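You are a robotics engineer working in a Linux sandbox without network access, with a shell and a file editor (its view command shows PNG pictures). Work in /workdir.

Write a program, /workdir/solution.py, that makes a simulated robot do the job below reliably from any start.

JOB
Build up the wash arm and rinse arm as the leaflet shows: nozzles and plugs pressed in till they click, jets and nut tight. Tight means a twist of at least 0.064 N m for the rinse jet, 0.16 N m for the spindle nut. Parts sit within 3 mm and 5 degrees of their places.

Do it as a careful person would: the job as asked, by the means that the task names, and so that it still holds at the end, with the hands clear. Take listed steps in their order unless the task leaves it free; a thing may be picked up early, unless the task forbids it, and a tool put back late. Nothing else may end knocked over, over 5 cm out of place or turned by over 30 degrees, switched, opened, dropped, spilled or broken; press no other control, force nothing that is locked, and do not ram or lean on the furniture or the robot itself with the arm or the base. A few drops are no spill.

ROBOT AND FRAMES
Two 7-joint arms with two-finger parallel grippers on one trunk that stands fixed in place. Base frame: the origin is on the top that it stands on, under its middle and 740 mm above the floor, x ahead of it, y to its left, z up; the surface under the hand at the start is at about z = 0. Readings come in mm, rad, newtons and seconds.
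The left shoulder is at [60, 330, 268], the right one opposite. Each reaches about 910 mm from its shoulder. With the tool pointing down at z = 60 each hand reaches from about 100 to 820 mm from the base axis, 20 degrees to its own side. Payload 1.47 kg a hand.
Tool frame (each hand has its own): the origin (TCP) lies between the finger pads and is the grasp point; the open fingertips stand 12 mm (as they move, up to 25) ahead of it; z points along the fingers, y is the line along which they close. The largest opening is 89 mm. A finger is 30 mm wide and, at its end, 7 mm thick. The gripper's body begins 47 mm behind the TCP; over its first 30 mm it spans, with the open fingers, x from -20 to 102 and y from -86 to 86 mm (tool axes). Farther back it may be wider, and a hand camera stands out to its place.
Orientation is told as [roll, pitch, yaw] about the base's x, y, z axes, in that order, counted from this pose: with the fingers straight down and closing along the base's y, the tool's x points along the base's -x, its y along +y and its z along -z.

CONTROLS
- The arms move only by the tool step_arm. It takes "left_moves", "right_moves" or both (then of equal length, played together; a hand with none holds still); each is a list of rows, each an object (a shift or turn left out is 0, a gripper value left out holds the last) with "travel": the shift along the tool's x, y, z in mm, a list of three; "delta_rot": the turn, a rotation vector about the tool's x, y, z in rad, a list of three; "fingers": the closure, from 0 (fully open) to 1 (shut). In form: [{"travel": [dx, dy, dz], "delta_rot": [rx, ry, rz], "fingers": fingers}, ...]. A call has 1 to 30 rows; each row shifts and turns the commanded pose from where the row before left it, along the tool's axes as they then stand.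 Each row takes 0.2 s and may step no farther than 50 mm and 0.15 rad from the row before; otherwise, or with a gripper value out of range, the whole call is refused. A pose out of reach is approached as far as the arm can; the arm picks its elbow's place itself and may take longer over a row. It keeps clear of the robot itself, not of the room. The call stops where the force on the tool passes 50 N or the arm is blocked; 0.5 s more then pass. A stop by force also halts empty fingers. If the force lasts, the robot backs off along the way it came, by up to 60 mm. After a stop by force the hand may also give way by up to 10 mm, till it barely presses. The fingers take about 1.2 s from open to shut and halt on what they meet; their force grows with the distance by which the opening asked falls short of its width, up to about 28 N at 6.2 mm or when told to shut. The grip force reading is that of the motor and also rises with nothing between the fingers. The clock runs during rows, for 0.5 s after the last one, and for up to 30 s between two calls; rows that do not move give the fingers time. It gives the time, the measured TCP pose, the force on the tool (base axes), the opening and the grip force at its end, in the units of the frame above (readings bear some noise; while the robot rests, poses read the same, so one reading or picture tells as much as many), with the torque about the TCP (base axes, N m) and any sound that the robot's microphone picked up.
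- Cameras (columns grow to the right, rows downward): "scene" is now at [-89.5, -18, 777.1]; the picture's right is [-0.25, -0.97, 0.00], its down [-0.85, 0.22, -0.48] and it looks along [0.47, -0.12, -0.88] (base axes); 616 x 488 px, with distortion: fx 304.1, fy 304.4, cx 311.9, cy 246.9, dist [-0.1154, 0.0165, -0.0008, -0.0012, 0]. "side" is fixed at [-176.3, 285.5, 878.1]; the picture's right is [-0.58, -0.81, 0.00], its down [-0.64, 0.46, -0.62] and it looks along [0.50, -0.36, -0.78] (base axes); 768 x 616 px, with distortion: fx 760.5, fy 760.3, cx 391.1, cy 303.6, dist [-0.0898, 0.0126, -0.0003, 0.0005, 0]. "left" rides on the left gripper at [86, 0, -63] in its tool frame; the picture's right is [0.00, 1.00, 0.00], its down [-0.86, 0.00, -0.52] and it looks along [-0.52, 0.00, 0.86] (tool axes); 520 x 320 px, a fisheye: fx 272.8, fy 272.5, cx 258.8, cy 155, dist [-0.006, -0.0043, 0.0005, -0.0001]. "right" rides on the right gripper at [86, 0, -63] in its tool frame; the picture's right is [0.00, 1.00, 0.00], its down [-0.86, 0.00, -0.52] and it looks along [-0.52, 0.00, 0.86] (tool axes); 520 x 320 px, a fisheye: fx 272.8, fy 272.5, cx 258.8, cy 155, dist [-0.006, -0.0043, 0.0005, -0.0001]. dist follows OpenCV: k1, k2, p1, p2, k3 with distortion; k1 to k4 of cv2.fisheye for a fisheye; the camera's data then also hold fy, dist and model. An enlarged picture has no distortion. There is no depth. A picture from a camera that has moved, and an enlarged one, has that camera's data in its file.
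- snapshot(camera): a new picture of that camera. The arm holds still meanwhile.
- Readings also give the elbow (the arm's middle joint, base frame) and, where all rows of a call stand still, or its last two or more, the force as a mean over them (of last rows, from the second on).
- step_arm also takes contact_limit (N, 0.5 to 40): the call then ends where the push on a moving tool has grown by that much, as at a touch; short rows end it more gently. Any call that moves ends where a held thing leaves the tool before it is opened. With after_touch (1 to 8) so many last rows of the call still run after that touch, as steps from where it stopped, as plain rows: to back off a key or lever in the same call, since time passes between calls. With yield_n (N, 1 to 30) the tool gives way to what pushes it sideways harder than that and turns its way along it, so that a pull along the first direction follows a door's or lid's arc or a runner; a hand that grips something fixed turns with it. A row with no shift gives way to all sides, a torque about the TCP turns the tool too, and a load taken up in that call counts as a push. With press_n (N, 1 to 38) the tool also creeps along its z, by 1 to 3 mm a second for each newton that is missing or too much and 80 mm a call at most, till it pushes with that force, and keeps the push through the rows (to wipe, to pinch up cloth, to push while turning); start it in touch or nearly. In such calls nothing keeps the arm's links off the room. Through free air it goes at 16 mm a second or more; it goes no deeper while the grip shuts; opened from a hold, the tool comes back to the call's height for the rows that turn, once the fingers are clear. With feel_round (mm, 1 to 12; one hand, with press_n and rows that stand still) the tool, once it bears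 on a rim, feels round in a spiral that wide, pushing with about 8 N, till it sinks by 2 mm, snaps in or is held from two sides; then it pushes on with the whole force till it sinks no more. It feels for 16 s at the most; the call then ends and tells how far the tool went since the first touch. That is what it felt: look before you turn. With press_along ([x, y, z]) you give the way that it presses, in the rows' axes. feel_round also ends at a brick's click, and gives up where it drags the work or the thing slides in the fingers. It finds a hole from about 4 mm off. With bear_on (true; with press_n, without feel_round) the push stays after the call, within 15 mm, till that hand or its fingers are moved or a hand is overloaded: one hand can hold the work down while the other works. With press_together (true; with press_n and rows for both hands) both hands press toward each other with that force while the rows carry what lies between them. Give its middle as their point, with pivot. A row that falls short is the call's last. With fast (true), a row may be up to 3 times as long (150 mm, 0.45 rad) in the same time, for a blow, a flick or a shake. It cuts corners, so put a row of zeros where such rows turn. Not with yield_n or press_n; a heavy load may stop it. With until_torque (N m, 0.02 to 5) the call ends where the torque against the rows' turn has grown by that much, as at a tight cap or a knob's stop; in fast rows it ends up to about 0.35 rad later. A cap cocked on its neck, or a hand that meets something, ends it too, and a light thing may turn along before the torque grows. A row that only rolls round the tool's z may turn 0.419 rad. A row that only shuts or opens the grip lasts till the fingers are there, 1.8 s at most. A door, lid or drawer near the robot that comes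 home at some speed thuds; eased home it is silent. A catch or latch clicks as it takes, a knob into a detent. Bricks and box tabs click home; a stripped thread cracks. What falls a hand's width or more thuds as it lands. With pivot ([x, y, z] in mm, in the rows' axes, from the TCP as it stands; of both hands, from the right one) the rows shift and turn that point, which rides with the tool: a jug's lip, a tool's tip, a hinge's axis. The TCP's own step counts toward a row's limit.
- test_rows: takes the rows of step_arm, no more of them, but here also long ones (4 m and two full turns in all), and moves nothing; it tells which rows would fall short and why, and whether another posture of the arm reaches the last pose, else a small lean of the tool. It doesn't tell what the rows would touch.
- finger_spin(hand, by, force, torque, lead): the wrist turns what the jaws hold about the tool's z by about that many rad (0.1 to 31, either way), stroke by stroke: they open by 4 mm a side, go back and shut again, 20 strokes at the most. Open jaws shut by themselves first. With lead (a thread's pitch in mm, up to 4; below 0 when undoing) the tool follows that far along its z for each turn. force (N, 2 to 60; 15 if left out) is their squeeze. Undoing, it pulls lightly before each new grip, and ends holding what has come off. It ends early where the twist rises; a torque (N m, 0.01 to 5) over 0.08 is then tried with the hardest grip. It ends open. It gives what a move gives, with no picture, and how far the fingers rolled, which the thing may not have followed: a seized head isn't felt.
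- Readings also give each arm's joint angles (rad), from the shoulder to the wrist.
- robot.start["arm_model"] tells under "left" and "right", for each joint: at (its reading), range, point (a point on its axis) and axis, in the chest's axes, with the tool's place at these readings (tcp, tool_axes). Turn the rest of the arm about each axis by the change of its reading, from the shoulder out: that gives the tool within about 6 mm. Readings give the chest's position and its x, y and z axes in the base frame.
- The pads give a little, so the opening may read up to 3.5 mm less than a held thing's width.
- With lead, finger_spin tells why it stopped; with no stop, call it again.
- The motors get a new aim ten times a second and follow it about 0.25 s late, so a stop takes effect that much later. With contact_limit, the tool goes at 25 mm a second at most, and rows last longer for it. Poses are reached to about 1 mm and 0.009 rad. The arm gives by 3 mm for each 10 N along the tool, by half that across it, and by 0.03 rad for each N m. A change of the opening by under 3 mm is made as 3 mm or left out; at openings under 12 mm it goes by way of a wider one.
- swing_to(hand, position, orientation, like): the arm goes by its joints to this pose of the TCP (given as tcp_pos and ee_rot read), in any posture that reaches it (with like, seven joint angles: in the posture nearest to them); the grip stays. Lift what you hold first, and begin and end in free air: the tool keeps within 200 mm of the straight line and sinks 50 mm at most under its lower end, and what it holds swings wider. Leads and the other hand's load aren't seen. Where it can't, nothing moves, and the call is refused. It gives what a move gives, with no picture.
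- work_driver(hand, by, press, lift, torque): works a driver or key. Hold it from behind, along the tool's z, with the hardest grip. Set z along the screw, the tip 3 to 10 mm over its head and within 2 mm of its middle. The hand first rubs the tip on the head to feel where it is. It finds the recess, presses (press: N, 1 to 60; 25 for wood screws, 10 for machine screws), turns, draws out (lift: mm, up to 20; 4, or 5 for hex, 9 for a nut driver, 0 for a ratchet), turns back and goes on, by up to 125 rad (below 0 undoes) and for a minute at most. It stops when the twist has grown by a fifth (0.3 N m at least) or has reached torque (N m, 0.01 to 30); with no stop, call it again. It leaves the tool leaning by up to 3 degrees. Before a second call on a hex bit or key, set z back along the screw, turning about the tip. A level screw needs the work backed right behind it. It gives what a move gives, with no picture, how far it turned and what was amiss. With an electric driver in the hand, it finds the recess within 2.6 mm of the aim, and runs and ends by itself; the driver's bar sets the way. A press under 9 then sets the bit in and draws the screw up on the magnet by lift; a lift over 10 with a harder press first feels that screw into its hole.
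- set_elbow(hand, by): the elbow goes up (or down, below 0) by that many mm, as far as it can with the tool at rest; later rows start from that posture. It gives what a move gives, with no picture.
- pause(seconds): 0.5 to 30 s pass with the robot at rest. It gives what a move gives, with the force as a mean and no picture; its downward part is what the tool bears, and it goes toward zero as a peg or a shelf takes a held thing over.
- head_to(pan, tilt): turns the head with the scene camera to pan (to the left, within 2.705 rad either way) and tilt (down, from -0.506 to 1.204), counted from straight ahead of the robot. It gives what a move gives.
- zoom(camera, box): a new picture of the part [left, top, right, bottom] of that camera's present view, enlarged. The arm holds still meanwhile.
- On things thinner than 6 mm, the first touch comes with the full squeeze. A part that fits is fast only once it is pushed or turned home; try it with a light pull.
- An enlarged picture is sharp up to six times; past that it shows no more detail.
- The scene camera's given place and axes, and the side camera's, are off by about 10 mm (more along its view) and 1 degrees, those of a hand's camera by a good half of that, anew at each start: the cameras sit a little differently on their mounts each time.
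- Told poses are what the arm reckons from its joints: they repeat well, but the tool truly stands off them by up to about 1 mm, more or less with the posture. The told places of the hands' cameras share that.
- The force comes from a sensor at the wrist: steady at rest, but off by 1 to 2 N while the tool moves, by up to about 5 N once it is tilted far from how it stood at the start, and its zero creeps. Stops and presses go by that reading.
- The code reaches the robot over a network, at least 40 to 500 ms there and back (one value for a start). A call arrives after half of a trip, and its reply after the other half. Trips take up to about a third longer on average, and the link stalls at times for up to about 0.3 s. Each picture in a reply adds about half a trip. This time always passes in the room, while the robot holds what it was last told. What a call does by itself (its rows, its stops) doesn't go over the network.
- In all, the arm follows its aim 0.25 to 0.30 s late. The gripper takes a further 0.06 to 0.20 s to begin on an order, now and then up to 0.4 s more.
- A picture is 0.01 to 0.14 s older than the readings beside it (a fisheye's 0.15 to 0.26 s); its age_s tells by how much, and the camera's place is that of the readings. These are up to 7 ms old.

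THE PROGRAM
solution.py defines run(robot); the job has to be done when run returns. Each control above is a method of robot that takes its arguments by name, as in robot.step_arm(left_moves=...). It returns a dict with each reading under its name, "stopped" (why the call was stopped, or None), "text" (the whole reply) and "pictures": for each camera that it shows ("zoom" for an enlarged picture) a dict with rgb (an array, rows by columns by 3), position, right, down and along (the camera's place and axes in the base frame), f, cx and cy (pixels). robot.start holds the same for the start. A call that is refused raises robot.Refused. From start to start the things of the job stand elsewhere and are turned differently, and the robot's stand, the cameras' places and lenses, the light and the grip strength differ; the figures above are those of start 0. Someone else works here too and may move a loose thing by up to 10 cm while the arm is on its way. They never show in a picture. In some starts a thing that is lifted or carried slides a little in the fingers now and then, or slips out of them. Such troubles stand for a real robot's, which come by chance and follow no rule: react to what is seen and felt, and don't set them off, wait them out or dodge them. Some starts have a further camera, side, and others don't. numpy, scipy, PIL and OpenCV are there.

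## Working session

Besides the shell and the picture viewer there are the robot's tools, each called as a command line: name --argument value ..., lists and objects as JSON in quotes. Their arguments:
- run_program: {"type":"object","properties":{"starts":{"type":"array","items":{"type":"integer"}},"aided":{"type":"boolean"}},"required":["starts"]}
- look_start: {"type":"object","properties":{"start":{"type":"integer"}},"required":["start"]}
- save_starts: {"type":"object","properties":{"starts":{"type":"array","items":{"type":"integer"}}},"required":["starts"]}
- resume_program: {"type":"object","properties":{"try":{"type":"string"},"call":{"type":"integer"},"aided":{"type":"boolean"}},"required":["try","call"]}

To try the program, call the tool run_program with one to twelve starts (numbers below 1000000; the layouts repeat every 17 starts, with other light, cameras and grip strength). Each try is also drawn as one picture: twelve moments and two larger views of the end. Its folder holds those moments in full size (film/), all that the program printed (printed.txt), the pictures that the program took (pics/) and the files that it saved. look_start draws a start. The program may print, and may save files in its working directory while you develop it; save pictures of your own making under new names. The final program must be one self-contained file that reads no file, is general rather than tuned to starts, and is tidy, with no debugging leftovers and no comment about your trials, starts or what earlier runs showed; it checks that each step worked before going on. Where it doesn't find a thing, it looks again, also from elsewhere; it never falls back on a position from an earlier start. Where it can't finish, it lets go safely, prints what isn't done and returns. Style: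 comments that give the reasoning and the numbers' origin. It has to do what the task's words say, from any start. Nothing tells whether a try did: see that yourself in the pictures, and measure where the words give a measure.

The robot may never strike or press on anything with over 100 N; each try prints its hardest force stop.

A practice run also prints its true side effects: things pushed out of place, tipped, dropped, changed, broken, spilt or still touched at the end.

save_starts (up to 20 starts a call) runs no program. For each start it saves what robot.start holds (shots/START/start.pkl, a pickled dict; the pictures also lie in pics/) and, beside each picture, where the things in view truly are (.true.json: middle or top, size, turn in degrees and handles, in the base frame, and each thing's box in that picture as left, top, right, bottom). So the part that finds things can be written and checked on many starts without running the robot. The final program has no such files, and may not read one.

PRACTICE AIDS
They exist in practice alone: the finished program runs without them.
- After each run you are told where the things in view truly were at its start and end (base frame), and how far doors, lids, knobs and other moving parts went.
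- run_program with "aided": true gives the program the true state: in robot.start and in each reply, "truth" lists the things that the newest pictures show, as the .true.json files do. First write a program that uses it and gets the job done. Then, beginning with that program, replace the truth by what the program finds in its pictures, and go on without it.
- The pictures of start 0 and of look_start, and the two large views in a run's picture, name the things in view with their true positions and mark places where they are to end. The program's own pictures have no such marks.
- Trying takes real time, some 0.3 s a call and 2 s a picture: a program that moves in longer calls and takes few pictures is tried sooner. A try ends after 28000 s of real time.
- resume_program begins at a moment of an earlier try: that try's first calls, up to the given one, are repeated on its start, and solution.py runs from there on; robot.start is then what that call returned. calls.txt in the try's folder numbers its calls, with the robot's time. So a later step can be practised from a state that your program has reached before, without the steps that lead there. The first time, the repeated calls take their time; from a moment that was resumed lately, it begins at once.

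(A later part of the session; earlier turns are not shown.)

```bash
cd /workdir && cat src/75_handling.py
```

```text
# ---------------------------------------------------------------- handling

SPINDLE_TOP, SHOULDER_TOP = 146.4, 132.4        # the spindle is 8 mm thick between these heights, and 12 mm below
PITCH_OF_THREAD = 1.25                          # M8


class Hands:
    """Takes, carries and fits parts, and checks each of these steps."""

    def __init__(self, rig, eyes, scene, planner):
        self.rig, self.eyes, self.scene, self.planner = rig, eyes, scene, planner
        self.grip = dict.fromkeys(HANDS)        # the grasp that each hand has shut on
        self.zero = dict.fromkeys(HANDS)        # what its force sensor read when it last stood free at its present tilt
        self.level_at = 0.0                     # the height at which the hand that holds a fitted arm keeps it level

    def confirm(self, hand, part, firmness, target=None, least=0.45):
        """Looks at a part from where the hand is, and gives its pose."""
        picture = self.eyes.shoot(hand, part.pose.p if target is None else target, min(part.kind.radius, 60) + 16)
        pose, share = self.scene.refit([picture], part, firmness)
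        if share < least:
            part.close = False
            raise Trouble(f"the {part.kind.name} isn't where it should be")
        return pose

    def take(self, grasp):
        """Shuts a hand on a part, after a last look from just above it."""
        rig, hand, part = self.rig, grasp.hand, grasp.part
        print('take', hand, part, 'lean', np.degrees(angle_between(grasp.tool().z, -UP)).round(), (grasp.way.pitch, round(grasp.way.tilt), grasp.width), 'spot', grasp.hold.local(grasp.way.middle), grasp.opening, round(grasp.cost, 2))  #DEV
        self.planner.failed.append((hand, grasp.tool()))        # until it has worked
        rig.fingers(hand, grasp.opening)
        rig.go(hand, rig.space(hand).above(grasp.approach()), *grasp.course())
        if part in self.scene.bars():   # on the spindle it lies level but may have swung; the two arms' reckonings differ a little
            firmness = upright(0.8, 0.05)
        else:                           # one picture can't tell height from distance, so the height is kept
            firmness = stiffness([2, 2, 0.05], [0.005, 0.005, 0.05])
        part.move(self.confirm(hand, part, firmness, grasp.tool()([0, 0, 20])))
        self.zero[hand] = rig.force(hand)

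        tool, approach = grasp.tool(), grasp.approach()
        down = unit(tool.p - approach.p)
        # The arm's reckoning may be 1 mm off; where the pads have to go right down to the table, they feel for it.
        to_table = not apart(tool(hand_skin(grasp.opening)), self.scene.fixtures, PAD_GAP + 0.8)
        touched = rig.move(hand, [approach], 5, contact_limit=8)
        if not touched:
            rig.settle(hand, approach)
            touched = rig.feel(hand, down, 22 + 2.5 * to_table, [22], step=2)
        short = (tool.p - rig.pose(hand).p) @ down
        if touched and short > 2:
            part.close = False
            raise Trouble(f"the fingers met something beside the {part.kind.name}")
        if norm(tool.p - rig.pose(hand).p) > 5:
            raise Trouble(f"the {hand} arm falls short of the {part.kind.name}")
        rig.settle(hand, tool + down * -(short + 0.5) * touched)
        print('  touched', touched, to_table, round(short, 2), rig.pose(hand).p - tool.p)  #DEV
        self.grip[hand] = grasp
        # Rubber goes oval in a full grip, and the seal has to stay round to pass over its boss.
        rig.fingers(hand, grasp.width - 5 if part.kind is SEAL else 0)
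        rig.rest(hand, 1)
        print('  grip', rig.opening(hand), grasp.width, rig.state[hand + '_gripper_force'], rig.force(hand))  #DEV
        if not -7 < rig.opening(hand) - grasp.width < 2:
            part.close = False
            raise Trouble(f"the fingers didn't shut on the {part.kind.name}")
        self.planner.failed.pop()

    def back_out(self, hand):
        across = self.rig.pose(hand).y
        self.rig.shift(hand, unit(UP - (UP @ across) * across) * 20, 5)
        self.rig.rise(hand)

    def let_go(self, hand):
        grasp, self.grip[hand], self.rig.load[hand] = self.grip[hand], None, NO_BALLS
        self.rig.fingers(hand, grasp.opening)
        self.back_out(hand)

    def pick(self, grasp):
        rig, hand, part = self.rig, grasp.hand, grasp.part
        rig.park(OTHER[hand])
        self.take(grasp)
        self.scene.loose.remove(part)
        skin = part.skin(4)
        for other in self.scene.loose:      # what leaned on it will now lie differently
            other.close &= apart(skin, other.solids(), 1.5)
        rig.load[hand], rig.heard = grasp.load(), ""
        rig.shift(hand, UP * 14, 3)
        rig.rise(hand)

    def held(self, grasp):
        """The part where the hand now holds it."""
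        return Part(grasp.part.kind, self.rig.pose(grasp.hand) * grasp.hold.inverse(), close=True)

    def carry(self, grasp, goal, aside=0.0):
        """Brings a part over its goal. There, or shifted `aside`, it is looked at, as it may have slid or turned
        between the pads. Gives the picture."""
        rig, hand, kind = self.rig, grasp.hand, grasp.part.kind
        hover = rig.space(hand).above(goal * grasp.hold)
        rig.go(hand, hover + aside, hover, *grasp.at(goal), step=25 if kind in ARMS else 45)
        if rig.opening(hand) < grasp.width - 7 or kind is SEAL and "thud" in rig.heard:     # the fingers don't shut after the seal
            raise Dropped(f"the {kind.name} has left the fingers")
        tool, start = rig.pose(hand), self.held(grasp).pose
        picture = self.eyes.shoot(hand, start.p - 12 * UP - aside / 2, min(kind.radius, 50) + 32)
        views, self.zero[hand] = [(picture, picture.hidden)], rig.force(hand)
        pose, share, _ = fit(views, kind.features, start, stiffness([0.7, 0.2, 0.7], [0.003, 0.03, 0.003], tool.R), (3, 2, 1.2, 0.8))
        print('  in hand', (pose.p - start.p) @ tool.R, np.degrees(turn_of(pose.R @ start.R.T)) @ tool.R, round(share, 2), 'w', rig.opening(hand), 'pic', picture.index)  #DEV
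        LOG[picture.index]['held'] = (kind.name, start.p, start.R)  #DEV
        if share < (0.5 if kind is SEAL else 0.75):     # the squeezed seal never fits well
            firmness = stiffness([3, 0.2, 3], [0.003, 0.15, 0.003], tool.R)
            fits = [fit(views, kind.features, start.turned(turn(tool.y * angle), start.p) + -drop * UP, firmness, (4, 3, 2, 1.2, 0.8))
                    for angle in (0, -0.2, 0.2) for drop in np.arange(-3, 2 * kind.band + 4, 3)]
            slid = max(fits, key=lambda entry: entry[1])
            print('  slid?', (slid[0].p - start.p) @ tool.R, np.degrees(turn_of(slid[0].R @ start.R.T)) @ tool.R, round(slid[1], 2))  #DEV
            if slid[1] > share + 0.15:
                pose, share, _ = slid
        if share > 0.55 and (norm(pose.p - start.p) > (3.5 if kind is SEAL else 1.8) or norm(turn_of(pose.R @ start.R.T)) > 0.035):
            grasp.hold = pose.inverse() * tool
            rig.load[hand] = grasp.load()
            if not self.planner.still_fits(grasp, goal):
                raise Trouble(f"the {kind.name} has slid in the fingers")
        return picture

    def height(self, grasp, goal):
        return self.rig.pose(grasp.hand).p[2] - (goal * grasp.hold).p[2]

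    def lower(self, grasp, goal, to, wary=(), limit=3.0):
        """Lowers a part till it is `to` mm above its goal, or touches. Gives whether it touched."""
        height = self.height(grasp, goal)
        touched = height > to + 0.5 and self.rig.feel(grasp.hand, -UP, height - to, [height - at for at in wary], limit=limit)
        print('  lower', round(height, 1), '->', round(to, 1), touched, self.rig.pose(grasp.hand).p - (goal * grasp.hold).p, self.push(grasp.hand))  #DEV
        return touched

    def come_over(self, grasp, goal, height):
        """Lowers a part to some height straight above its goal. Gives whether it touched on the way."""
        def aim_down():
            self.rig.settle(grasp.hand, goal * grasp.hold + self.height(grasp, goal) * UP)

        aim_down()
        if self.lower(grasp, goal, height):
            return True
        aim_down()
        return False

    def put_down(self, grasp, goal):
        part = grasp.part
        print('put down at', goal.p)  #DEV
        self.carry(grasp, goal)
        touched = self.come_over(grasp, goal, 8) or self.lower(grasp, goal, -6, [3, -3])
        if not touched and self.height(grasp, goal) > 5:
            self.planner.failed.append((grasp.hand, goal * grasp.hold))
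            raise Trouble(f"the {grasp.hand} arm falls short of the table")
        part.pose, part.close = goal, not grasp.way.tilt        # one that lies may roll
        self.scene.loose.append(part)
        self.let_go(grasp.hand)
        if part.close:
            part.pose = self.confirm(grasp.hand, part, stiffness([2, 2, 0.05], [0.005, 0.005, 0.1]))

    def relocate(self, grasp, goal):
        self.pick(grasp)
        self.put_down(grasp, goal)

    def drag(self, grasp):
        """Moves a loose part along the grasp's stroke, or till it snags, and leaves it there."""
        rig, hand = self.rig, grasp.hand
        rig.park(OTHER[hand])
        self.take(grasp)
        grasp.part.close, start = False, rig.pose(hand)
        snagged = rig.move(hand, [start + shift for shift in grasp.stroke], 4, contact_limit=12)
        print('  dragged', grasp.stroke, snagged, rig.pose(hand).p - start.p)  #DEV
        if snagged:
            self.planner.failed.append((hand, grasp.tool()))
        if grasp.opening:
            rig.feel(hand, -UP, rig.pose(hand).p[2], step=3, limit=5)
        self.let_go(hand)

    def steady(self, hand, bar, reach, axes):
        """Holds a fitted arm by one end, as it would see-saw under 2 N, and swings it into line with some axes."""
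        grasp = self.planner.on_bar(hand, bar, reach, axes)
        if not grasp:
            raise NoWay(f"the {hand} hand can't hold the {bar.kind.name}")
        self.take(grasp)
        print('  swivel', np.degrees(wrap(grasp.swing_to - heading(bar.pose.x))))  #DEV
        if self.rig.move(hand, grasp.arc(self.rig.pose(hand), 0.04), 14, contact_limit=15):
            raise Trouble(f"the {bar.kind.name} doesn't turn freely")
        bar.move(Pose([*self.scene.manifold.pose.p[:2], bar.pose.p[2]], axes))
        self.scene.update_work()
        self.level_at = self.rig.pose(hand).p[2]

    def push(self, hand):
        return self.rig.force(hand) - self.zero[hand]

    def bear(self, hand, force):
        """Sets the push on a held part to so many newtons, straight down, so that a chamfer can lead it sideways.
        A hand that holds the arm's far end takes up its share of the lever, and keeps the arm level."""
        rig, holder = self.rig, OTHER[hand]
        change = force * UP - self.push(hand)
        changes = {hand: (change, 0)}
        if self.grip[holder]:       # the arm tips about its washer's edge; a part that slides builds up 0.7 of the force
            near, far = (abs(self.grip[holder].part.pose.local(rig.pose(h).p)[0]) for h in (hand, holder))
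            lever = 0.7 * (near - 20) / (far + 20)
            changes[holder] = lever * change[2] * UP - level(self.push(holder)), (self.level_at - rig.pose(holder).p[2]) * UP
        rig.nudge(changes)
        print('   bear', round(force, 1), rig.pose(hand).p, self.push(hand), *([round(rig.pose(holder).p[2] - self.level_at, 1), self.push(holder)] if self.grip[holder] else []))  #DEV

    def ease(self, hand, most, done=lambda: False):
        """Pushes harder by 4 N a step, up to `most`, till it is `done`. Gives whether it came to that."""
        at_most = 0
        for _ in range(30):
            push = self.push(hand)[2]
            at_most += push > most - 2
            if done() or at_most == 3:
                break
            self.bear(hand, min(max(push, 0) + 4, most))
        return done()

    def relax(self, hand):
        for _ in range(4):
            if norm(self.push(hand)) < 2.5 and not (self.grip[OTHER[hand]] and abs(self.push(OTHER[hand])[2]) > 3):
                break
            self.bear(hand, 0)

    def is_fast(self, hand):
        """Tries a held part with a light pull. Lifting the rinse arm by it takes only a good newton."""
        self.relax(hand)
        self.rig.nudge({hand: (np.zeros(3), 4 * UP)})
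        fast = self.push(hand)[2] < -1
        print('   pull', self.push(hand), fast)  #DEV
        self.rig.nudge({hand: (np.zeros(3), -4 * UP)})
        return fast

    def work_down(self, grasp, goal, to, wary=()):
        """Lowers a part on the spindle till it is `to` mm above its seat, and eases it past the edges that it catches on.
        The most is asked of the bush: its chamfer may have to push the wash arm's hub aside, which takes about 10 N."""
        for _ in range(25):
            if not self.lower(grasp, goal, to, wary, limit=4.5):        # rubbing along the spindle reads up to 4 N
                return
            past = max(self.height(grasp, goal) - 3, to + 0.5)
            freed = self.ease(grasp.hand, 20 if grasp.part.kind is BUSH else 10, lambda: self.height(grasp, goal) < past)
            self.relax(grasp.hand)
            if not freed:
                break
        raise Trouble(f"the {grasp.part.kind.name} doesn't go down the spindle")

    def centre(self, grasp, thickness):
        """Touches the spindle with a part's bore from four sides, and goes to the middle of that."""
        rig, hand, kind = self.rig, grasp.hand, grasp.part.kind
        middle, play = rig.pose(hand), kind.bore - thickness
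        across = unit(level(middle.y))
        for way in (across, np.cross(UP, across)):
            for limit in (2.0, 3.5):        # the force reads 1 to 2 N off in motion, so a touch that comes early is false
                ends = []
                for side in (1, -1):
                    if not rig.feel(hand, side * way, play + 7, step=1, limit=limit):
                        raise Trouble(f"the {kind.name} isn't round the spindle")
                    ends.append((rig.pose(hand).p - middle.p) @ way)
                print('  centre', np.round(ends, 2))  #DEV
                if ends[0] - ends[1] > 0.72 * play:
                    break
            middle = middle + np.mean(ends) * way
            rig.settle(hand, middle)

    def thread(self, grasp, goal):
        """Lowers a part over the spindle on to its seat. Where it ends up it has a millimetre of play or less, finer
        than the cameras tell; so it is first centred by touch, at a height where it has more."""
        kind = grasp.part.kind
        top, shoulder = np.array([SPINDLE_TOP, SHOULDER_TOP]) + kind.middle - goal.p[2]
        height, thickness, steps = {SEAL: (20, 12, [9]), WASH_ARM: (6, 12, []), BUSH: (top - 7, 8, [shoulder, 20])
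                                    }.get(kind, (top - 7, 8, [shoulder]))
        if self.height(grasp, goal) < height:       # it was taken where it had stuck
            self.rig.shift(grasp.hand, (height - self.height(grasp, goal)) * UP, 4)
        self.come_over(grasp, goal, top + 6)
        self.work_down(grasp, goal, height, [top])
        self.centre(grasp, thickness)
        self.scene.manifold.blend(Pose(level(self.held(grasp).pose.p), self.scene.manifold.pose.R))
        self.work_down(grasp, goal, 4.5, steps)
        self.lower(grasp, goal, -5, [3, -3])

    def enter(self, grasp, goal, rim, inside, force):
        """Leads a part's stem into its hole. At `rim` above the seat it would stand beside it, at `inside` it is in."""
        def height():
            return self.height(grasp, goal)

        if not self.come_over(grasp, goal, rim + 5):
            self.lower(grasp, goal, 0, [rim, inside])
        self.ease(grasp.hand, force, lambda: height() < inside - 2)
        if height() > (rim + inside) / 2:
            self.find_hole(grasp.hand)
            self.bear(grasp.hand, force)
            print('   after', (self.rig.pose(grasp.hand).p - (goal * grasp.hold).p), self.push(grasp.hand))  #DEV

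    def find_hole(self, hand):
        self.relax(hand)
        self.rig.rest(hand, press_n=8, feel_round=4)
        print('  feel_round', [l for l in self.rig.state['text'].splitlines() if not l.startswith(('left_', 'right_', 'chest', 'head pan', 'time_s')) and 'joints allow' not in l])  #DEV

    def press_in(self, grasp, goal):
        """Presses a nozzle or plug into the wash arm till it clicks. Its stem is 10 mm long."""
        rig, hand = self.rig, grasp.hand

        def clicked():
            return "snap" in rig.heard

        rig.heard = ""
        self.enter(grasp, goal, 10, 6.5, 10)
        self.ease(hand, 42, lambda: clicked() or self.height(grasp, goal) < -2.5)
        self.relax(hand)
        if not clicked() and self.height(grasp, goal) < 7:      # the pads slip at about 25 N, so the shut fingertips go on
            rig.fingers(hand, grasp.opening)
            rig.shift(hand, 30 * UP, 5)
            rig.fingers(hand, 0)
            if rig.feel(hand, -UP, 24, step=1.5):
                self.ease(hand, 42, clicked)
                self.relax(hand)
        if not clicked():
            raise Trouble(f"the {grasp.part.kind.name} didn't click")

    def screw_in(self, grasp, goal, rim, thread, torque):
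        """Sets a jet or the nut on its thread, which begins `thread` mm above its seat, and turns it tight. It first
        gets half a turn under a light push, so that it stands by itself when finger_spin opens the jaws."""
        rig, hand, kind = self.rig, grasp.hand, grasp.part.kind
        self.enter(grasp, goal, rim, thread + 0.5, 5)
        # All of the thread, and what is left of it where the part was begun before; in radians.
        whole, left = 2 * np.pi / PITCH_OF_THREAD * np.array([thread, min(self.height(grasp, goal), thread)])
        rows = rig.roll_room(hand, np.pi)
        rig.play(hand, rows + [STILL] * 2, until_torque=torque)
        print('   rolled', len(rows), rig.pose(hand).p, self.push(hand), rig.joints(hand))  #DEV
        if not self.is_fast(hand):
            raise Trouble(f"the {kind.name} didn't catch its thread")
        turned = len(rows) * ROLL_STEP
        while turned < whole + 6 * np.pi:
            reply = rig.call("finger_spin", hand=hand, by=24, force=15, torque=torque, lead=PITCH_OF_THREAD)
            turned += reply["fingers rolled"]
            print('   spin', reply["fingers rolled"], reply.get('strokes'), (rig.pose(hand).p - (goal * grasp.hold).p), 'of', left, turned)  #DEV
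            if reply["stopped"]:
                break
        if "rose to the torque" not in (reply["stopped"] or ""):
            raise Trouble(f"the {kind.name} didn't come tight")
        if turned < left - 2 * np.pi:
            rig.call("finger_spin", hand=hand, by=-min(whole + 2 * np.pi, 31), force=30, lead=-PITCH_OF_THREAD)
            raise Trouble(f"the {kind.name} came tight too early")
```

```bash
cd /workdir && cat src/80_job.py src/90_main.py
```

```text
# ---------------------------------------------------------------- the job

HOLD_AT = {WASH_ARM: 178, RINSE_ARM: 102}       # the wash arm is held at its end, the rinse arm between its jets


class Seat:
    """Where a part belongs: on the manifold's axis with its lower end at `height`, or in the arm's hole at `reach`."""

    def __init__(self, scene, kind, height, bar=None, reach=0.0):
        self.scene, self.kind, self.height, self.bar, self.reach = scene, kind, height, bar, reach
        self.pad_gap = 3.0 if bar else 1.5                  # a part that is pressed in may slide a little in the pads
        self.hold_at = -np.sign(reach) * (135 if abs(reach) == 70 else HOLD_AT.get(bar, 0))     # keeps the hands apart
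        self.fastens = bool(bar) or kind is NUT             # a ring or an arm need only lie there
        self.part, self.done = None, False                  # a part may lie on it without being home

    @property
    def base(self):
        return next(part for part in self.scene.built if part.kind is self.bar) if self.bar else self.scene.manifold

    def pose(self):
        if self.bar:
            return self.base.pose * Pose([self.reach, 0, self.kind.middle + self.height])
        return Pose(level(self.base.pose.p) + UP * (self.height + self.kind.middle), self.scene.home(self.kind))

    def goals(self):
        return [self.pose() * Pose([0, 0, 0], about_z(a)) for a in np.radians(range(0, 360, 180 if self.kind in ARMS else 30))]

    def hands(self, nearer_first):
        """Each hand fills the wash arm's holes on its own side, while the other holds the other end."""
        return [HANDS[self.reach < 0]] if self.bar is WASH_ARM else nearer_first

    def takes(self, held):
        """Whether a part is so far into its hole that it may be fast there, or so far down the spindle that it can be left."""
        offset = held.pose.p - self.pose().p
        return norm(level(offset)) < 8 and offset[2] < (10 if self.fastens else 25)

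    def put(self, part, pose):
        """Notes that a part now lies on it."""
        self.clear()
        self.part, part.pose, part.close = part, pose, True
        self.base.carried.append(part)
        self.scene.built.append(part)
        self.scene.update_work()

    def clear(self):
        if self.part:
            self.base.carried.remove(self.part)
            self.scene.built.remove(self.part)
        self.part = None

    def look(self):
        """Finds out whether a part lies on it, or has stopped short of it: in the hole, or on a step of the spindle."""
        self.clear()
        pose = self.pose()
        steps = (0, 4, 8) if self.bar else {0, 8, 20 * (self.kind is BUSH), max(SHOULDER_TOP - self.height, 0)}
        pictures = self.scene.views(pose.p + max(steps) / 2 * UP, min(self.kind.radius, 80) + 20 + max(steps) / 2, 200, self.base)
        views, firmness = [(picture, picture.hidden) for picture in pictures], stiffness([3, 3, 3], [0.1, 0.1, 0.3])
        found = max((Part(self.kind, *fit_widely(views, self.kind.features, pose + step * UP, firmness, (5, 3, 2, 1.2, 0.8)))
                     for step in steps), key=lambda part: part.share)
        print('  on seat?', found.pose.p - pose.p, found, self.kind in ARMS or max(coloured(*view, found) for view in views), 'pic', pictures[0].index)  #DEV
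        if found.share > 0.55 and (self.kind in ARMS or max(coloured(*view, found) for view in views) > 0.3):
            self.put(found, found.pose)
            # The wash arm's bore is wide, as the bush goes into it; so it still has to be centred.
            self.done = not self.fastens and self.kind is not WASH_ARM and found.pose.p[2] - pose.p[2] < 1.5 and found.tilt() < 4
        return bool(self.part)

    def __str__(self):
        return self.kind.name + (f" at {self.reach:+.0f} mm" if self.bar else "")


class Job:
    def __init__(self, robot):
        self.rig = Rig(robot)
        self.eyes = Eyes(self.rig)
        self.scene = scene = Scene(self.rig, self.eyes)
        self.planner = Planner(self.rig, scene)
        self.hands = Hands(self.rig, self.eyes, scene, self.planner)
        # The leaflet's order. Heights on the spindle add up the parts' own; in the arms they count from the hub's middle.
        # The inner jets come first, so that the hand that holds the arm is never near the one that turns.
        self.seats = ([Seat(scene, kind, height) for kind, height in ((SEAL, 39), (THRUST, 48), (WASH_ARM, 56), (BUSH, 60))]
                      + [Seat(scene, NOZZLE, -3, WASH_ARM, reach) for reach in (60, 100, 140, -60, -100, -140)]
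                      + [Seat(scene, PLUG, -3, WASH_ARM, reach) for reach in (-180, 180)]
                      + [Seat(scene, SPACER, 91), Seat(scene, RINSE_ARM, 107)]
                      + [Seat(scene, JET, -1.3, RINSE_ARM, reach) for reach in (70, -70, 135, -135)]
                      + [Seat(scene, TOP_WASHER, 125), Seat(scene, NUT, 134.3)])

    def set_up(self):
        self.eyes.find_bench()
        for hand in HANDS:
            self.rig.park(hand)
        self.eyes.calibrate()
        self.scene.fixtures = [solid.moved(self.eyes.bench) for solid in (*RACKS.values(), *RESTS, MAT, TABLE)]
        self.scene.survey()

    def candidates(self, kind, seat):
        """The loose parts of a kind, the handiest first."""
        def cost(part):
            room = min([norm(part.pose.p - other.pose.p) for other in self.scene.loose if other is not part] + [60])
            return (part.tilt() > 30) - 0.5 * part.close - room / 60 - 2 * min(part.share, 0.6) + norm(part.pose.p - seat.pose().p) / 600

        return sorted((part for part in self.scene.loose if part.kind is kind), key=cost)

    def blocker(self, part, plan):
        """The first thing to move so that `plan`, told which parts to disregard, finds a way."""
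        skin = part.skin(8)
        others = [other for other in self.scene.loose if other is not part and not apart(skin, other.solids(), 110)]
        others.sort(key=lambda other: gap(skin, other.solids()).min())
        return next((others[count] for count in range(min(len(others), 4)) if plan(others[:count + 1])), None)

    def improve(self, part, wish, useful=lambda part: True, depth=2):
        """One step toward having a part upright at a free and useful spot. Gives whether there was one to take."""
        if not part.close:
            try:
                self.scene.measure(part)
                return True
            except NoWay:
                pass
        elif plan := self.planner.better_place(part, wish, useful):
            self.hands.relocate(*plan)
            return True
        other = depth and self.blocker(part, lambda without: self.planner.better_place(part, wish, useful, without))
        print('blocker of', part, ':', other)  #DEV
        return bool(other) and self.improve(other, other.pose.p, depth=depth - 1)

    def turn_bar(self, bar, axes):
        """Turns a fitted arm about the spindle by one of its ends, the one nearer to the robot first."""
        for side in sorted((1, -1), key=lambda side: side * (bar.pose.x[0] + axes[0, 0])):
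            reach = side * HOLD_AT[bar.kind]
            for hand in self.scene.hands_for(bar.pose([reach, 0, 0])):
                if self.planner.on_bar(hand, bar, reach, axes):
                    self.rig.park(OTHER[hand])
                    self.hands.steady(hand, bar, reach, axes)
                    self.hands.let_go(hand)
                    return True
        return False

    def uncover(self, part):
        """Turns a fitted arm away from a part that has come to lie under it or close beside it."""
        for bar in self.scene.bars():
            along, across, _ = bar.pose.local(part.pose.p)
            if abs(across) < 60 and abs(along) < bar.kind.radius + 60:
                return self.turn_bar(bar, about_z(-0.6 * np.sign(along * across)) @ bar.pose.R)
        return False

    def dislodge(self, part):
        """Drags a part into the open. That may push others along, so the bench is looked over again."""
        grasp = part.close and self.planner.to_open(part)
        if grasp:
            self.hands.drag(grasp)
            self.scene.loose.remove(part)
            self.scene.loose.append(Part(part.kind, part.pose + level(grasp.stroke[-1])))
            self.scene.survey()
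        return bool(grasp)

    def fetch(self, seat):
        """A grasp with which a part can go on the seat. Parts are sought, measured, stood up and moved as that needs."""
        ways, search = self.planner.ways_to(seat), self.scene.search(seat.kind)
        for _ in range(20):
            candidates = self.candidates(seat.kind, seat)
            for part in candidates:
                def useful(moved):
                    return self.planner.can_take(moved, ways, seat.hands(self.scene.hands_for(moved.pose.p)), part)

                if part.close and (grasp := self.planner.to_seat(part, seat)):
                    return grasp
                if self.improve(part, (part.pose.p + seat.pose().p) / 2, useful):
                    break
            else:
                if candidates and not self.rig.leeway:
                    self.rig.leeway = 9.0
                elif self.planner.failed:
                    self.planner.failed.clear()
                elif not (any(map(self.uncover, candidates)) or any(map(self.dislodge, candidates)) or next(search, False)):
                    break
        raise Trouble(f"no {seat.kind.name} is to be had")

    def clear_under(self, zone):
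        """Moves the parts that an arm would hang over."""
        stuck = []
        for _ in range(30):
            under = [part for part in self.scene.loose if part.kind in SMALL_KINDS and part not in stuck
                     and (np.abs(self.scene.manifold.pose.local(part.pose.p)[:2]) < zone - 4).all()]
            if not under:
                return
            if not self.improve(under[0], under[0].pose.p):
                stuck.append(under[0])

    def hold_base(self, seat, grasp):
        """The other hand takes hold of the spray arm. Meanwhile the part waits low where it was picked up; if that
        is in the way, above and beyond its seat; and else high up."""
        rig, hand = self.rig, grasp.hand

        def go_ahead():
            for goal in self.planner.placings(grasp, seat.goals())[:1]:
                hover = rig.space(hand).above(goal * grasp.hold)
                rig.go(hand, hover + seat.base.pose.x * np.sign(seat.reach) * 80, hover, *grasp.at(goal))

        for make_room in (lambda: None, go_ahead, lambda: rig.park(hand)):
            try:
                make_room()
                return self.hands.steady(OTHER[hand], seat.base, seat.hold_at, self.scene.home(seat.bar))
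            except NoWay:
                if self.hands.grip[OTHER[hand]]:
                    break
        raise NoWay(f"the {OTHER[hand]} hand can't hold the {seat.bar.name}")

    def bring(self, seat):
        """Brings a part over its seat. Gives the grasp and the part's goal."""
        rig, scene, hands = self.rig, self.scene, self.hands
        if seat.kind in ARMS:
            self.clear_under(WASH_ZONE if seat.kind is WASH_ARM else RINSE_ZONE)
        grasp = self.fetch(seat)
        hands.pick(grasp)
        if seat.bar:
            self.hold_base(seat, grasp)
        goals = self.planner.placings(grasp, seat.goals(), alone=False)
        if not goals:
            raise NoWay(f"the {grasp.hand} hand doesn't reach the seat")
        # The seat is measured again by the hand that will fit the part, as the two arms' reckonings differ.
        # A spray arm would hide the manifold from straight above.
        goal, base = goals[0], seat.base
        aside = 45 * goal.y * np.sign(goal.y @ (SHOULDER[grasp.hand] - goal.p)) * (seat.kind in ARMS)
        picture = hands.carry(grasp, goal, aside)
        # A jet is heavy enough to tip the rinse arm within its bore's play, which lifts the other end by up to 4 mm.
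        firmness = stiffness([1.2, 1.2, 0.01], [0.001, 0.02, 0.01], base.pose.R) if seat.kind is JET else upright(1.5, 0.01)
        pose, share = scene.refit([picture], base, firmness, held=[hands.held(grasp)])
        if share > 0.45:    # the manifold is known by touch, and little of it shows here, so this finding counts half
            goal = pose * base.pose.inverse() * goal if seat.bar else goal + (pose.p - base.pose.p) / 2
        elif 0 < share < 0.3 and not seat.bar:
            raise Trouble("the manifold isn't where it was")
        return grasp, goal

    def take_in_place(self, seat):
        """Takes hold of a part that lies on its seat without being home. Gives the grasp and the part's goal."""
        grasp = self.planner.to_seat(seat.part, seat)
        if not grasp:
            raise NoWay(f"neither hand can take the {seat.kind.name} where it is")
        if seat.bar:
            self.rig.park(grasp.hand)
            self.hands.steady(OTHER[grasp.hand], seat.base, seat.hold_at, self.scene.home(seat.bar))
        else:
            self.rig.park(OTHER[grasp.hand])
        self.hands.take(grasp)
        pose, home = seat.part.pose, seat.pose()
        place = [*pose.p[:2], home.p[2]] if seat.fastens else home.p
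        return grasp, home if seat.kind in ARMS else Pose(place, shortest_turn(pose.z, UP) @ pose.R)

    def mount(self, seat):
        hands, kind = self.hands, seat.kind
        grasp, goal = self.take_in_place(seat) if seat.part else self.bring(seat)
        if seat.bar is WASH_ARM:
            hands.press_in(grasp, goal)
        elif kind is JET:       # both are turned to about twice the twist that counts as tight
            hands.screw_in(grasp, goal, 7.6, 3.7, 0.14)
        elif kind is NUT:
            hands.screw_in(grasp, goal, 12.1, 7.5, 0.3)
        else:
            hands.thread(grasp, goal)
        seat.put(grasp.part, seat.pose() if kind in ARMS else Pose(seat.pose().p, goal.R))
        seat.done = seat.fastens        # the click or the twist has told
        hands.let_go(grasp.hand)
        if seat.bar:
            hands.let_go(OTHER[grasp.hand])
        elif not seat.done:
            lies = hands.confirm(grasp.hand, seat.part, stiffness([1, 1, 1], 0.03), least=0.35)
            if lies.p[2] - seat.pose().p[2] > 3 or angle_between(lies.z, UP) > np.radians(5):
                raise Trouble(f"the {kind.name} isn't right down")
            seat.done = True

    def line_up(self):
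        """Turning the nut may take the arms along, so at the end they are brought back into line."""
        for _ in range(3):
            self.scene.survey()
            off = [bar for bar in self.scene.bars() if angle_between(bar.pose.x, self.scene.home(bar.kind)[:, 0]) > np.radians(2.5)]
            if not off:
                return
            for bar in off[::-1]:
                self.turn_bar(bar, self.scene.home(bar.kind))
        raise Trouble("the arms don't stay in line")

    def free_hands(self, seat, dropped):
        """Lets go of what is fitted or stuck, and puts a carried part down."""
        rig, scene, hands = self.rig, self.scene, self.hands
        carried = None
        for hand in sorted(HANDS, key=lambda h: bool(hands.grip[h] and hands.grip[h].part in scene.bars())):
            grasp = hands.grip[hand]
            if not grasp:
                hands.back_out(hand)
            elif (dropped or grasp.part in scene.loose + scene.built or abs(rig.opening(hand) - grasp.width) > 7
                  or seat and seat.takes(hands.held(grasp)) and (not seat.fastens or hands.is_fast(hand))):
                hands.let_go(hand)
            else:
                carried = grasp
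                rig.rise(hand)
        if carried:
            rig.park(OTHER[carried.hand])
            hands.put_down(carried, self.planner.put_aside(carried, carried.part.pose.p, bool) or carried.part.pose)

    def recover(self, seat, trouble):
        """Frees the hands and finds out how things stand."""
        if seat:
            self.scene.manifold.close = False       # it stands loose, and may have been dragged
        for _ in range(4):
            try:
                self.free_hands(seat, isinstance(trouble, Dropped))
                if self.scene.fixtures:
                    self.scene.survey()
                if seat and not seat.done and seat.look():
                    self.scene.survey()     # the head took it for a loose part
                return
            except SETBACKS as another:
                print('  in recovery:', repr(another))  #DEV
                trouble = another

    def persist(self, step, seat=None, attempts=12):
        """Does a step, and after trouble tries it again. Gives whether it worked."""
        failed, count, self.rig.leeway = self.planner.failed, len(self.planner.failed), 0.0
        for attempt in range(attempts):
            if len(failed) == count:        # no grasp was to blame this time, so all get another chance
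                failed.clear()
            count, self.planner.whim = len(failed), 1.5 * (attempt > 1)
            try:
                step(seat) if seat else step()
                return True
            except SETBACKS as trouble:
                print(f"{seat or step.__name__}: {trouble}")
                print('TROUBLE', seat, repr(trouble), ckpt(self, f't{CALLS[0]}'), '' if isinstance(trouble, Trouble) else traceback.format_exc())  #DEV
                self.recover(seat, trouble)
                if seat and seat.done:
                    return True
        return False

    def give_up(self):
        """What a hand still holds is lowered till it rests on something, and let go there."""
        for hand in HANDS:
            if self.hands.grip[hand]:
                with suppress(Trouble):
                    self.rig.feel(hand, -UP, self.rig.pose(hand).p[2])
                    self.hands.let_go(hand)

    def run(self):
        if self.persist(self.set_up, attempts=3):
            for seat in self.seats:
                print('=====', seat, 't', round(self.rig.state['time_s']), 'real', round(time.time() - T0), 'cpu', round(time.process_time()), ckpt(self, CALLS[0]))  #DEV
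                if not self.persist(self.mount, seat):
                    break
        left = [str(seat) for seat in self.seats if not seat.done]
        if not left and not self.persist(self.line_up, attempts=3):
            left = ["lining up the arms"]
        if left:
            self.give_up()
        print("Not done: " + ", ".join(left) if left else "The wash arm and the rinse arm are built up.")


def run(robot):
    Job(robot).run()
```

```bash
cd /workdir && cat /tmp/a.py; echo ------; cat dev/arms.py; echo ------; cat dev/off.py; echo -----; cat dev/drops.py; echo ------; cat dev/r_washdrop.py; echo -----; cat dev/r_full.py; cat dev/resume.sh dev/build.sh dev/final.sh
```

```text
exec(open('/workdir/dev/arms.py').read())
ims=[]; C=cases(); part=int(sys.argv[1])
for pair in list(zip(C[::2],C[1::2]))[part::2]:
    s=pair[0]; S=scene_of(s['L']); pic=head(s); S.manifold=Part(MANIFOLD,Pose(*s["manifold"])); S.off_limits(pic); hid=pic.hidden.copy(); res={}; t0=time.time()
    def find(kind,steel):
        pic.hidden=hid.copy(); flat=S.unhidden(pic,[S.manifold]+steel)
        pose,ev=fit_any_way([(pic,pic.hidden)],kind,search_outline(flat,kind,kind.middle+12,np.radians(np.arange(0,180,2))),S.floor); return Part(kind,pose,ev)
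    first=max((find(k,[]) for k in ARMS),key=lambda p:p.share); second=find(ARMS[first.kind is WASH_ARM],[first]); res={p.kind.name:p for p in (first,second)}; t1=time.time()
    for s in pair:
        new=res[s['kind']]; kind=new.kind; line=f"{s['run']} {s['head']} {kind.name[:5]} head {new.share:.0f} {err(new,s['truth'])} {t1-t0:.0f}s"
        if s["hand"] and 0:
            P=[s['L'][s['hand']+j] for j in (0,1)]; views=S.masks(P,[S.manifold]+[p for p in res.values() if p is not new],new.pose.p[2]+1); t2=time.time()
            pose,ev=fit_any_way(views,kind,[new.pose+d*unit(pic.pose.p-new.pose.p) for d in range(-30,31,10)],S.floor); new=Part(kind,pose,ev)
            pose,share,_=fit(views,new.features(),pose,stiffness(4,0.04),(2.5,1.5,1,0.8)); new.pose=pose
            line+=f" | hand {ev:.0f} {share:.2f} {err(new,s['truth'])} roll {np.degrees(new.roll()):.0f} {time.time()-t2:.0f}s"
        print(line,flush=True)
------
exec(open('/workdir/dev/toss.py').read())
def cases():
    S=samples('044_start3','044_start9'); S=S[:8]+S[14:]
    for s in S[6:8]: s['truth']=None; s['hand']=None
    for run,c in (('043_start1',263),('043_start4',250),('043_start8',242),('043_start12',271)):
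        L=Log(run); i=next(j for j,e in enumerate(L.L) if e['call']>c-12 and e['name']=='scene' and j>40); T={t['name']:t for e in L.L[i:i+6] for t in e['truth']}
        for k in ARMS: S.append(dict(L=L,run=run,head=i,hand=None,kind=k.name,truth=T[k.name],manifold=(T['arm manifold']['centre'][:2]+[0],about_z(np.radians(T['arm manifold']['yaw'])))))
    return S
KIND={k.name:k for k in ARMS}
def err(p,t): return 'no truth' if not t else f"d{p.pose.p-t['centre']} yaw {np.degrees(wrap(heading(p.pose.x)-np.radians(t['yaw']),np.pi)):.1f} tilt {p.tilt():.0f}/{t['tilt']}"
def crop(im,pic,part,size=300):
    u,v=pic.project(part.pose.p).astype(int); im=cv2.copyMakeBorder(im,size,size,size,size,0); return cv2.resize(im[max(v,0):max(v,0)+2*size,max(u,0):max(u,0)+2*size],(380,380),interpolation=cv2.INTER_AREA)
def sheet(ims,n=5):
    ims=ims+[ims[0]*0]*(-len(ims)%n); cv2.imwrite('/tmp/v.png',np.vstack([np.hstack(ims[k:k+n]) for k in range(0,len(ims),n)]))
------
# offline helpers: exec(open('/workdir/dev/off.py').read())
import glob,pickle,sys,time,json
sys.path.insert(0,'/workdir/dev')
from mos import mosaic
exec(''.join(open(f).read() for f in sorted(glob.glob('/workdir/src/*.py'))))
np.set_printoptions(precision=2,suppress=True,linewidth=170)
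class Log:
    def __init__(s,run):
        s.dir=glob.glob(f'/workdir/runs/{run}')[0]; s.L=pickle.load(open(s.dir+'/log.pkl','rb'))
        s.files=sorted(glob.glob(s.dir+'/pics/*_zoom.png'),key=lambda f:int(f.split('/')[-1].split('_')[0]))[-len(s.L):]
        s.bench=Pose(*s.L[-1]['bench'])
    def __getitem__(s,i):
        e=s.L[i]; raw=cv2.imread(s.files[i])[...,::-1]
        p=Picture(cv2.GaussianBlur(raw.astype(np.float32),(0,0),0.9)/e['white'].astype(np.float32),Pose(*e['pose']),e['f'],e['centre'])
        p.hidden=cv2.imdecode(e['hidden'],0); p.meta=e; p.index=i; return p
    def pano(s,k=1):
        i=[j for j,e in enumerate(s.L) if e['name']=='scene'][1+6*k:7+6*k]
        return overhead([s[j] for j in i],s.bench.p+[-280,-630,0],s.bench.p+[260,620,0],1.4)
def bgr(p,gain=1.0): return (p.rgb[...,::-1]*gain).clip(0,255).astype(np.uint8).copy()
def truth(start): return json.load(open(f'/workdir/shots/{start%17}/pics/000_scene.true.json'))['things']
class Stub: pass
def draw(p,parts,gain=1.3,im=None,text=True):
    im=bgr(p,gain) if im is None else im
    for a in parts:
        for f in getattr(a.kind,"edges",a.kind.features):
            e=unit(p.pose.p-a.pose.p)@a.pose.z
            if f.facing not in (None,np.sign(e)*(abs(e)>0.2)): continue
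            X,n=outline(p,f,a.pose,3)
            for u,v in p.project(X).round().astype(int):
                if 0<=u<im.shape[1] and 0<=v<im.shape[0]: im[v,u]=(255,0,255)
        u,v=p.project(a.pose.p).astype(int)
        if text: cv2.putText(im,f'{a.kind.name.split()[-1][:3]} {a.tilt():.0f} {a.share:.2f}',(u-25,v-int(min(a.kind.radius,25)*p.scale(a.pose.p))-2),0,0.4,(0,255,255),1)
    return im
def scene_of(L):
    e=Eyes.__new__(Eyes); e.rig=Stub(); e.set_bench(L.bench); e.find_leaflet(L.pano(1)); S=Scene(None,e); S.fixtures=[x.moved(L.bench) for x in (*RACKS.values(), *RESTS, MAT, TABLE)]; return S
exec(open('/workdir/dev/ck.py').read())
def load(run,name):
    return unpack(open(glob.glob(f'/workdir/runs/{run}/ck_{name}.pkl')[0],'rb').read(),None)
def why(job,part,ways):
    P=job.planner; G=list(P.grasps(part,ways)); print('geometric',len(G),[(g.way.pitch,round(g.way.tilt),round(np.degrees(angle_between(g.tool().z,-UP)))) for g in G][:14])
    for h in HANDS:
        for g in G[:6]:
            sp=job.rig.space(h,hand_balls(g.opening),alone=True); q=postures(h,g.tool()); n0=len(q)
            q=q[(np.abs(q[:, 0]) < 2.6) & (np.abs(q[:, 2]) < 2.4) & (q[:, 3] > 0.55)]
            c=sp.clearance(q,True) if len(q) else [-99]; hov=sp.above(g.approach())
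            print(h,n0,len(q),'best clear %.0f'%np.max(c),q[np.argmax(c)] if len(q) else '', 'hover',hov.p-g.tool().p,'entry',sp.entry([hov,g.approach(),g.tool()],job.rig.joints(h))[1])
-----
# stress harness: lets go of the seat's part at a random place on its way, N times, and lets the program recover
def truth_of(job, kind):
    d = job.rig.robot.snapshot(camera='scene'); CALLS[0] += 1
    return [(t['centre'], t['yaw'], t['tilt'], t['foot_top_z']) for t in d.get('truth', []) if t['name'] == kind.name]
def stress(job, seat, drops, seed):
    rig, rng, left, carry, drag = job.rig, np.random.default_rng(seed), [drops], Hands.carry, Hands.drag
    def dropping(self, grasp, goal, aside=0.0):
        if left[0] and grasp.part.kind is seat.kind and norm(level(goal.p - seat.pose().p)) < 10:
            left[0] -= 1; hand = grasp.hand
            hover, now, f = rig.space(hand).above(goal * grasp.hold) + aside, rig.pose(hand), min(1, rng.uniform(0.25, 1.2))
            mid = Pose(now.p + f * (hover.p - now.p) + rng.normal(size=3) * [12, 12, 0] * (f < 1), turn(f * turn_of(hover.R @ now.R.T)) @ now.R)
            mid.p[2] = hover.p[2] + 4
            try: rig.go(hand, mid, step=25)
            except NoWay: rig.go(hand, hover, step=25)
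            at = self.held(grasp).pose
            with suppress(Trouble): rig.fingers(hand, grasp.width + 6); rig.rest(hand, 5); rig.fingers(hand, 0)
            say('DROP', round(f, 2), at.p - level(job.scene.manifold.pose.p), round(np.degrees(heading(at.x))), '->', truth_of(job, seat.kind) if seat.kind.count == 1 else '')
            raise Dropped('let go for the test')
        return carry(self, grasp, goal, aside)
    def dragging(self, grasp):
        drag(self, grasp); say('DRAGGED', truth_of(job, grasp.part.kind) if grasp.part.kind.count == 1 else '')
    Hands.carry, Hands.drag = dropping, dragging
    ok, fails = False, 0
    while not ok and fails < 2:
        before = left[0]; ok = job.persist(job.mount, seat, attempts=3); fails = fails + 1 if left[0] == before else 0
    Hands.carry, Hands.drag = carry, drag
    say('STRESS', seat, 'ok' if ok else 'FAILED', 'drops', drops - left[0]); print('STRESS', seat, ok, drops - left[0])
    return ok
------
def run(robot):
    job = Job(robot); seed = int(robot.start['left_tcp_pos'][0] * 10 + robot.start['right_tcp_pos'][1] * 10) % 9973
    try:
        job.persist(job.set_up)
        for seat in job.seats[:3]:
            say('=====', seat, 't', round(job.rig.state['time_s']), 'real', round(time.time() - T0), ckpt(job, CALLS[0]))
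            if not (stress(job, seat, 6, seed) if seat.kind in ARMS else job.persist(job.mount, seat)): break
    except Exception as e: say(traceback.format_exc()); print('FAIL', repr(e)); ckpt(job, 'fail')
    say('END t', job.rig.state['time_s'], 'real', round(time.time() - T0), 'cpu', round(time.process_time()))
    save_log()
-----
def run(robot):
    job = Job(robot)
    try:
        job.run()
    except Exception as e:
        say(traceback.format_exc()); print('FAIL', repr(e)); ckpt(job, 'fail')
    say('END t', job.rig.state['time_s'], 'real', round(time.time() - T0), 'cpu', round(time.process_time()))
    save_log()
#!/bin/bash
# dev/resume.sh run ckpt bodyfile : builds solution.py that unpacks the checkpoint into `job` and runs the body
cd /workdir && { echo "import base64"; echo "CK = '$(base64 -w0 runs/$1/ck_$2.pkl)'"; echo "def run(robot):"; echo "    job = unpack(base64.b64decode(CK), robot); CALLS[0] = $2; rig, scene, hands = job.rig, job.scene, job.hands"; echo "    if not hasattr(rig, 'axes'): rig.axes = {h: rig.pose(h).R for h in HANDS}"; echo "    try:"; sed 's/^/        /' $3; echo "    except Exception as e:"; echo "        say(traceback.format_exc()); print('FAIL', repr(e)); ckpt(job, 'fail')"; echo "    save_log()"; } > /tmp/runfile.py && dev/build.sh /tmp/runfile.py
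#!/bin/bash
# usage: dev/build.sh runfile   (src + tracing + runfile; #DEV prints go to trace.txt)
cd /workdir && cat src/*.py | sed -E '/#DEV/s/\bprint\(/say(/' > solution.py && cat dev/trace.py dev/ck.py dev/drops.py "$1" >> solution.py && python3 -c "import ast;ast.parse(open('solution.py').read())"
#!/bin/bash
# the tidy program: src without the #DEV lines
cd /workdir && python3 - <<'P'
import glob,re,ast
s=''.join(l for f in sorted(glob.glob('src/*.py')) for l in open(f) if '#DEV' not in l)
s=re.sub(r'\n{4,}','\n\n\n',s)
s=re.sub(r'\n+(# -{20,})',r'\n\n\n\1',s).rstrip('\n')+'\n'
ast.parse(s); open('solution.py','w').write(s)
P
```

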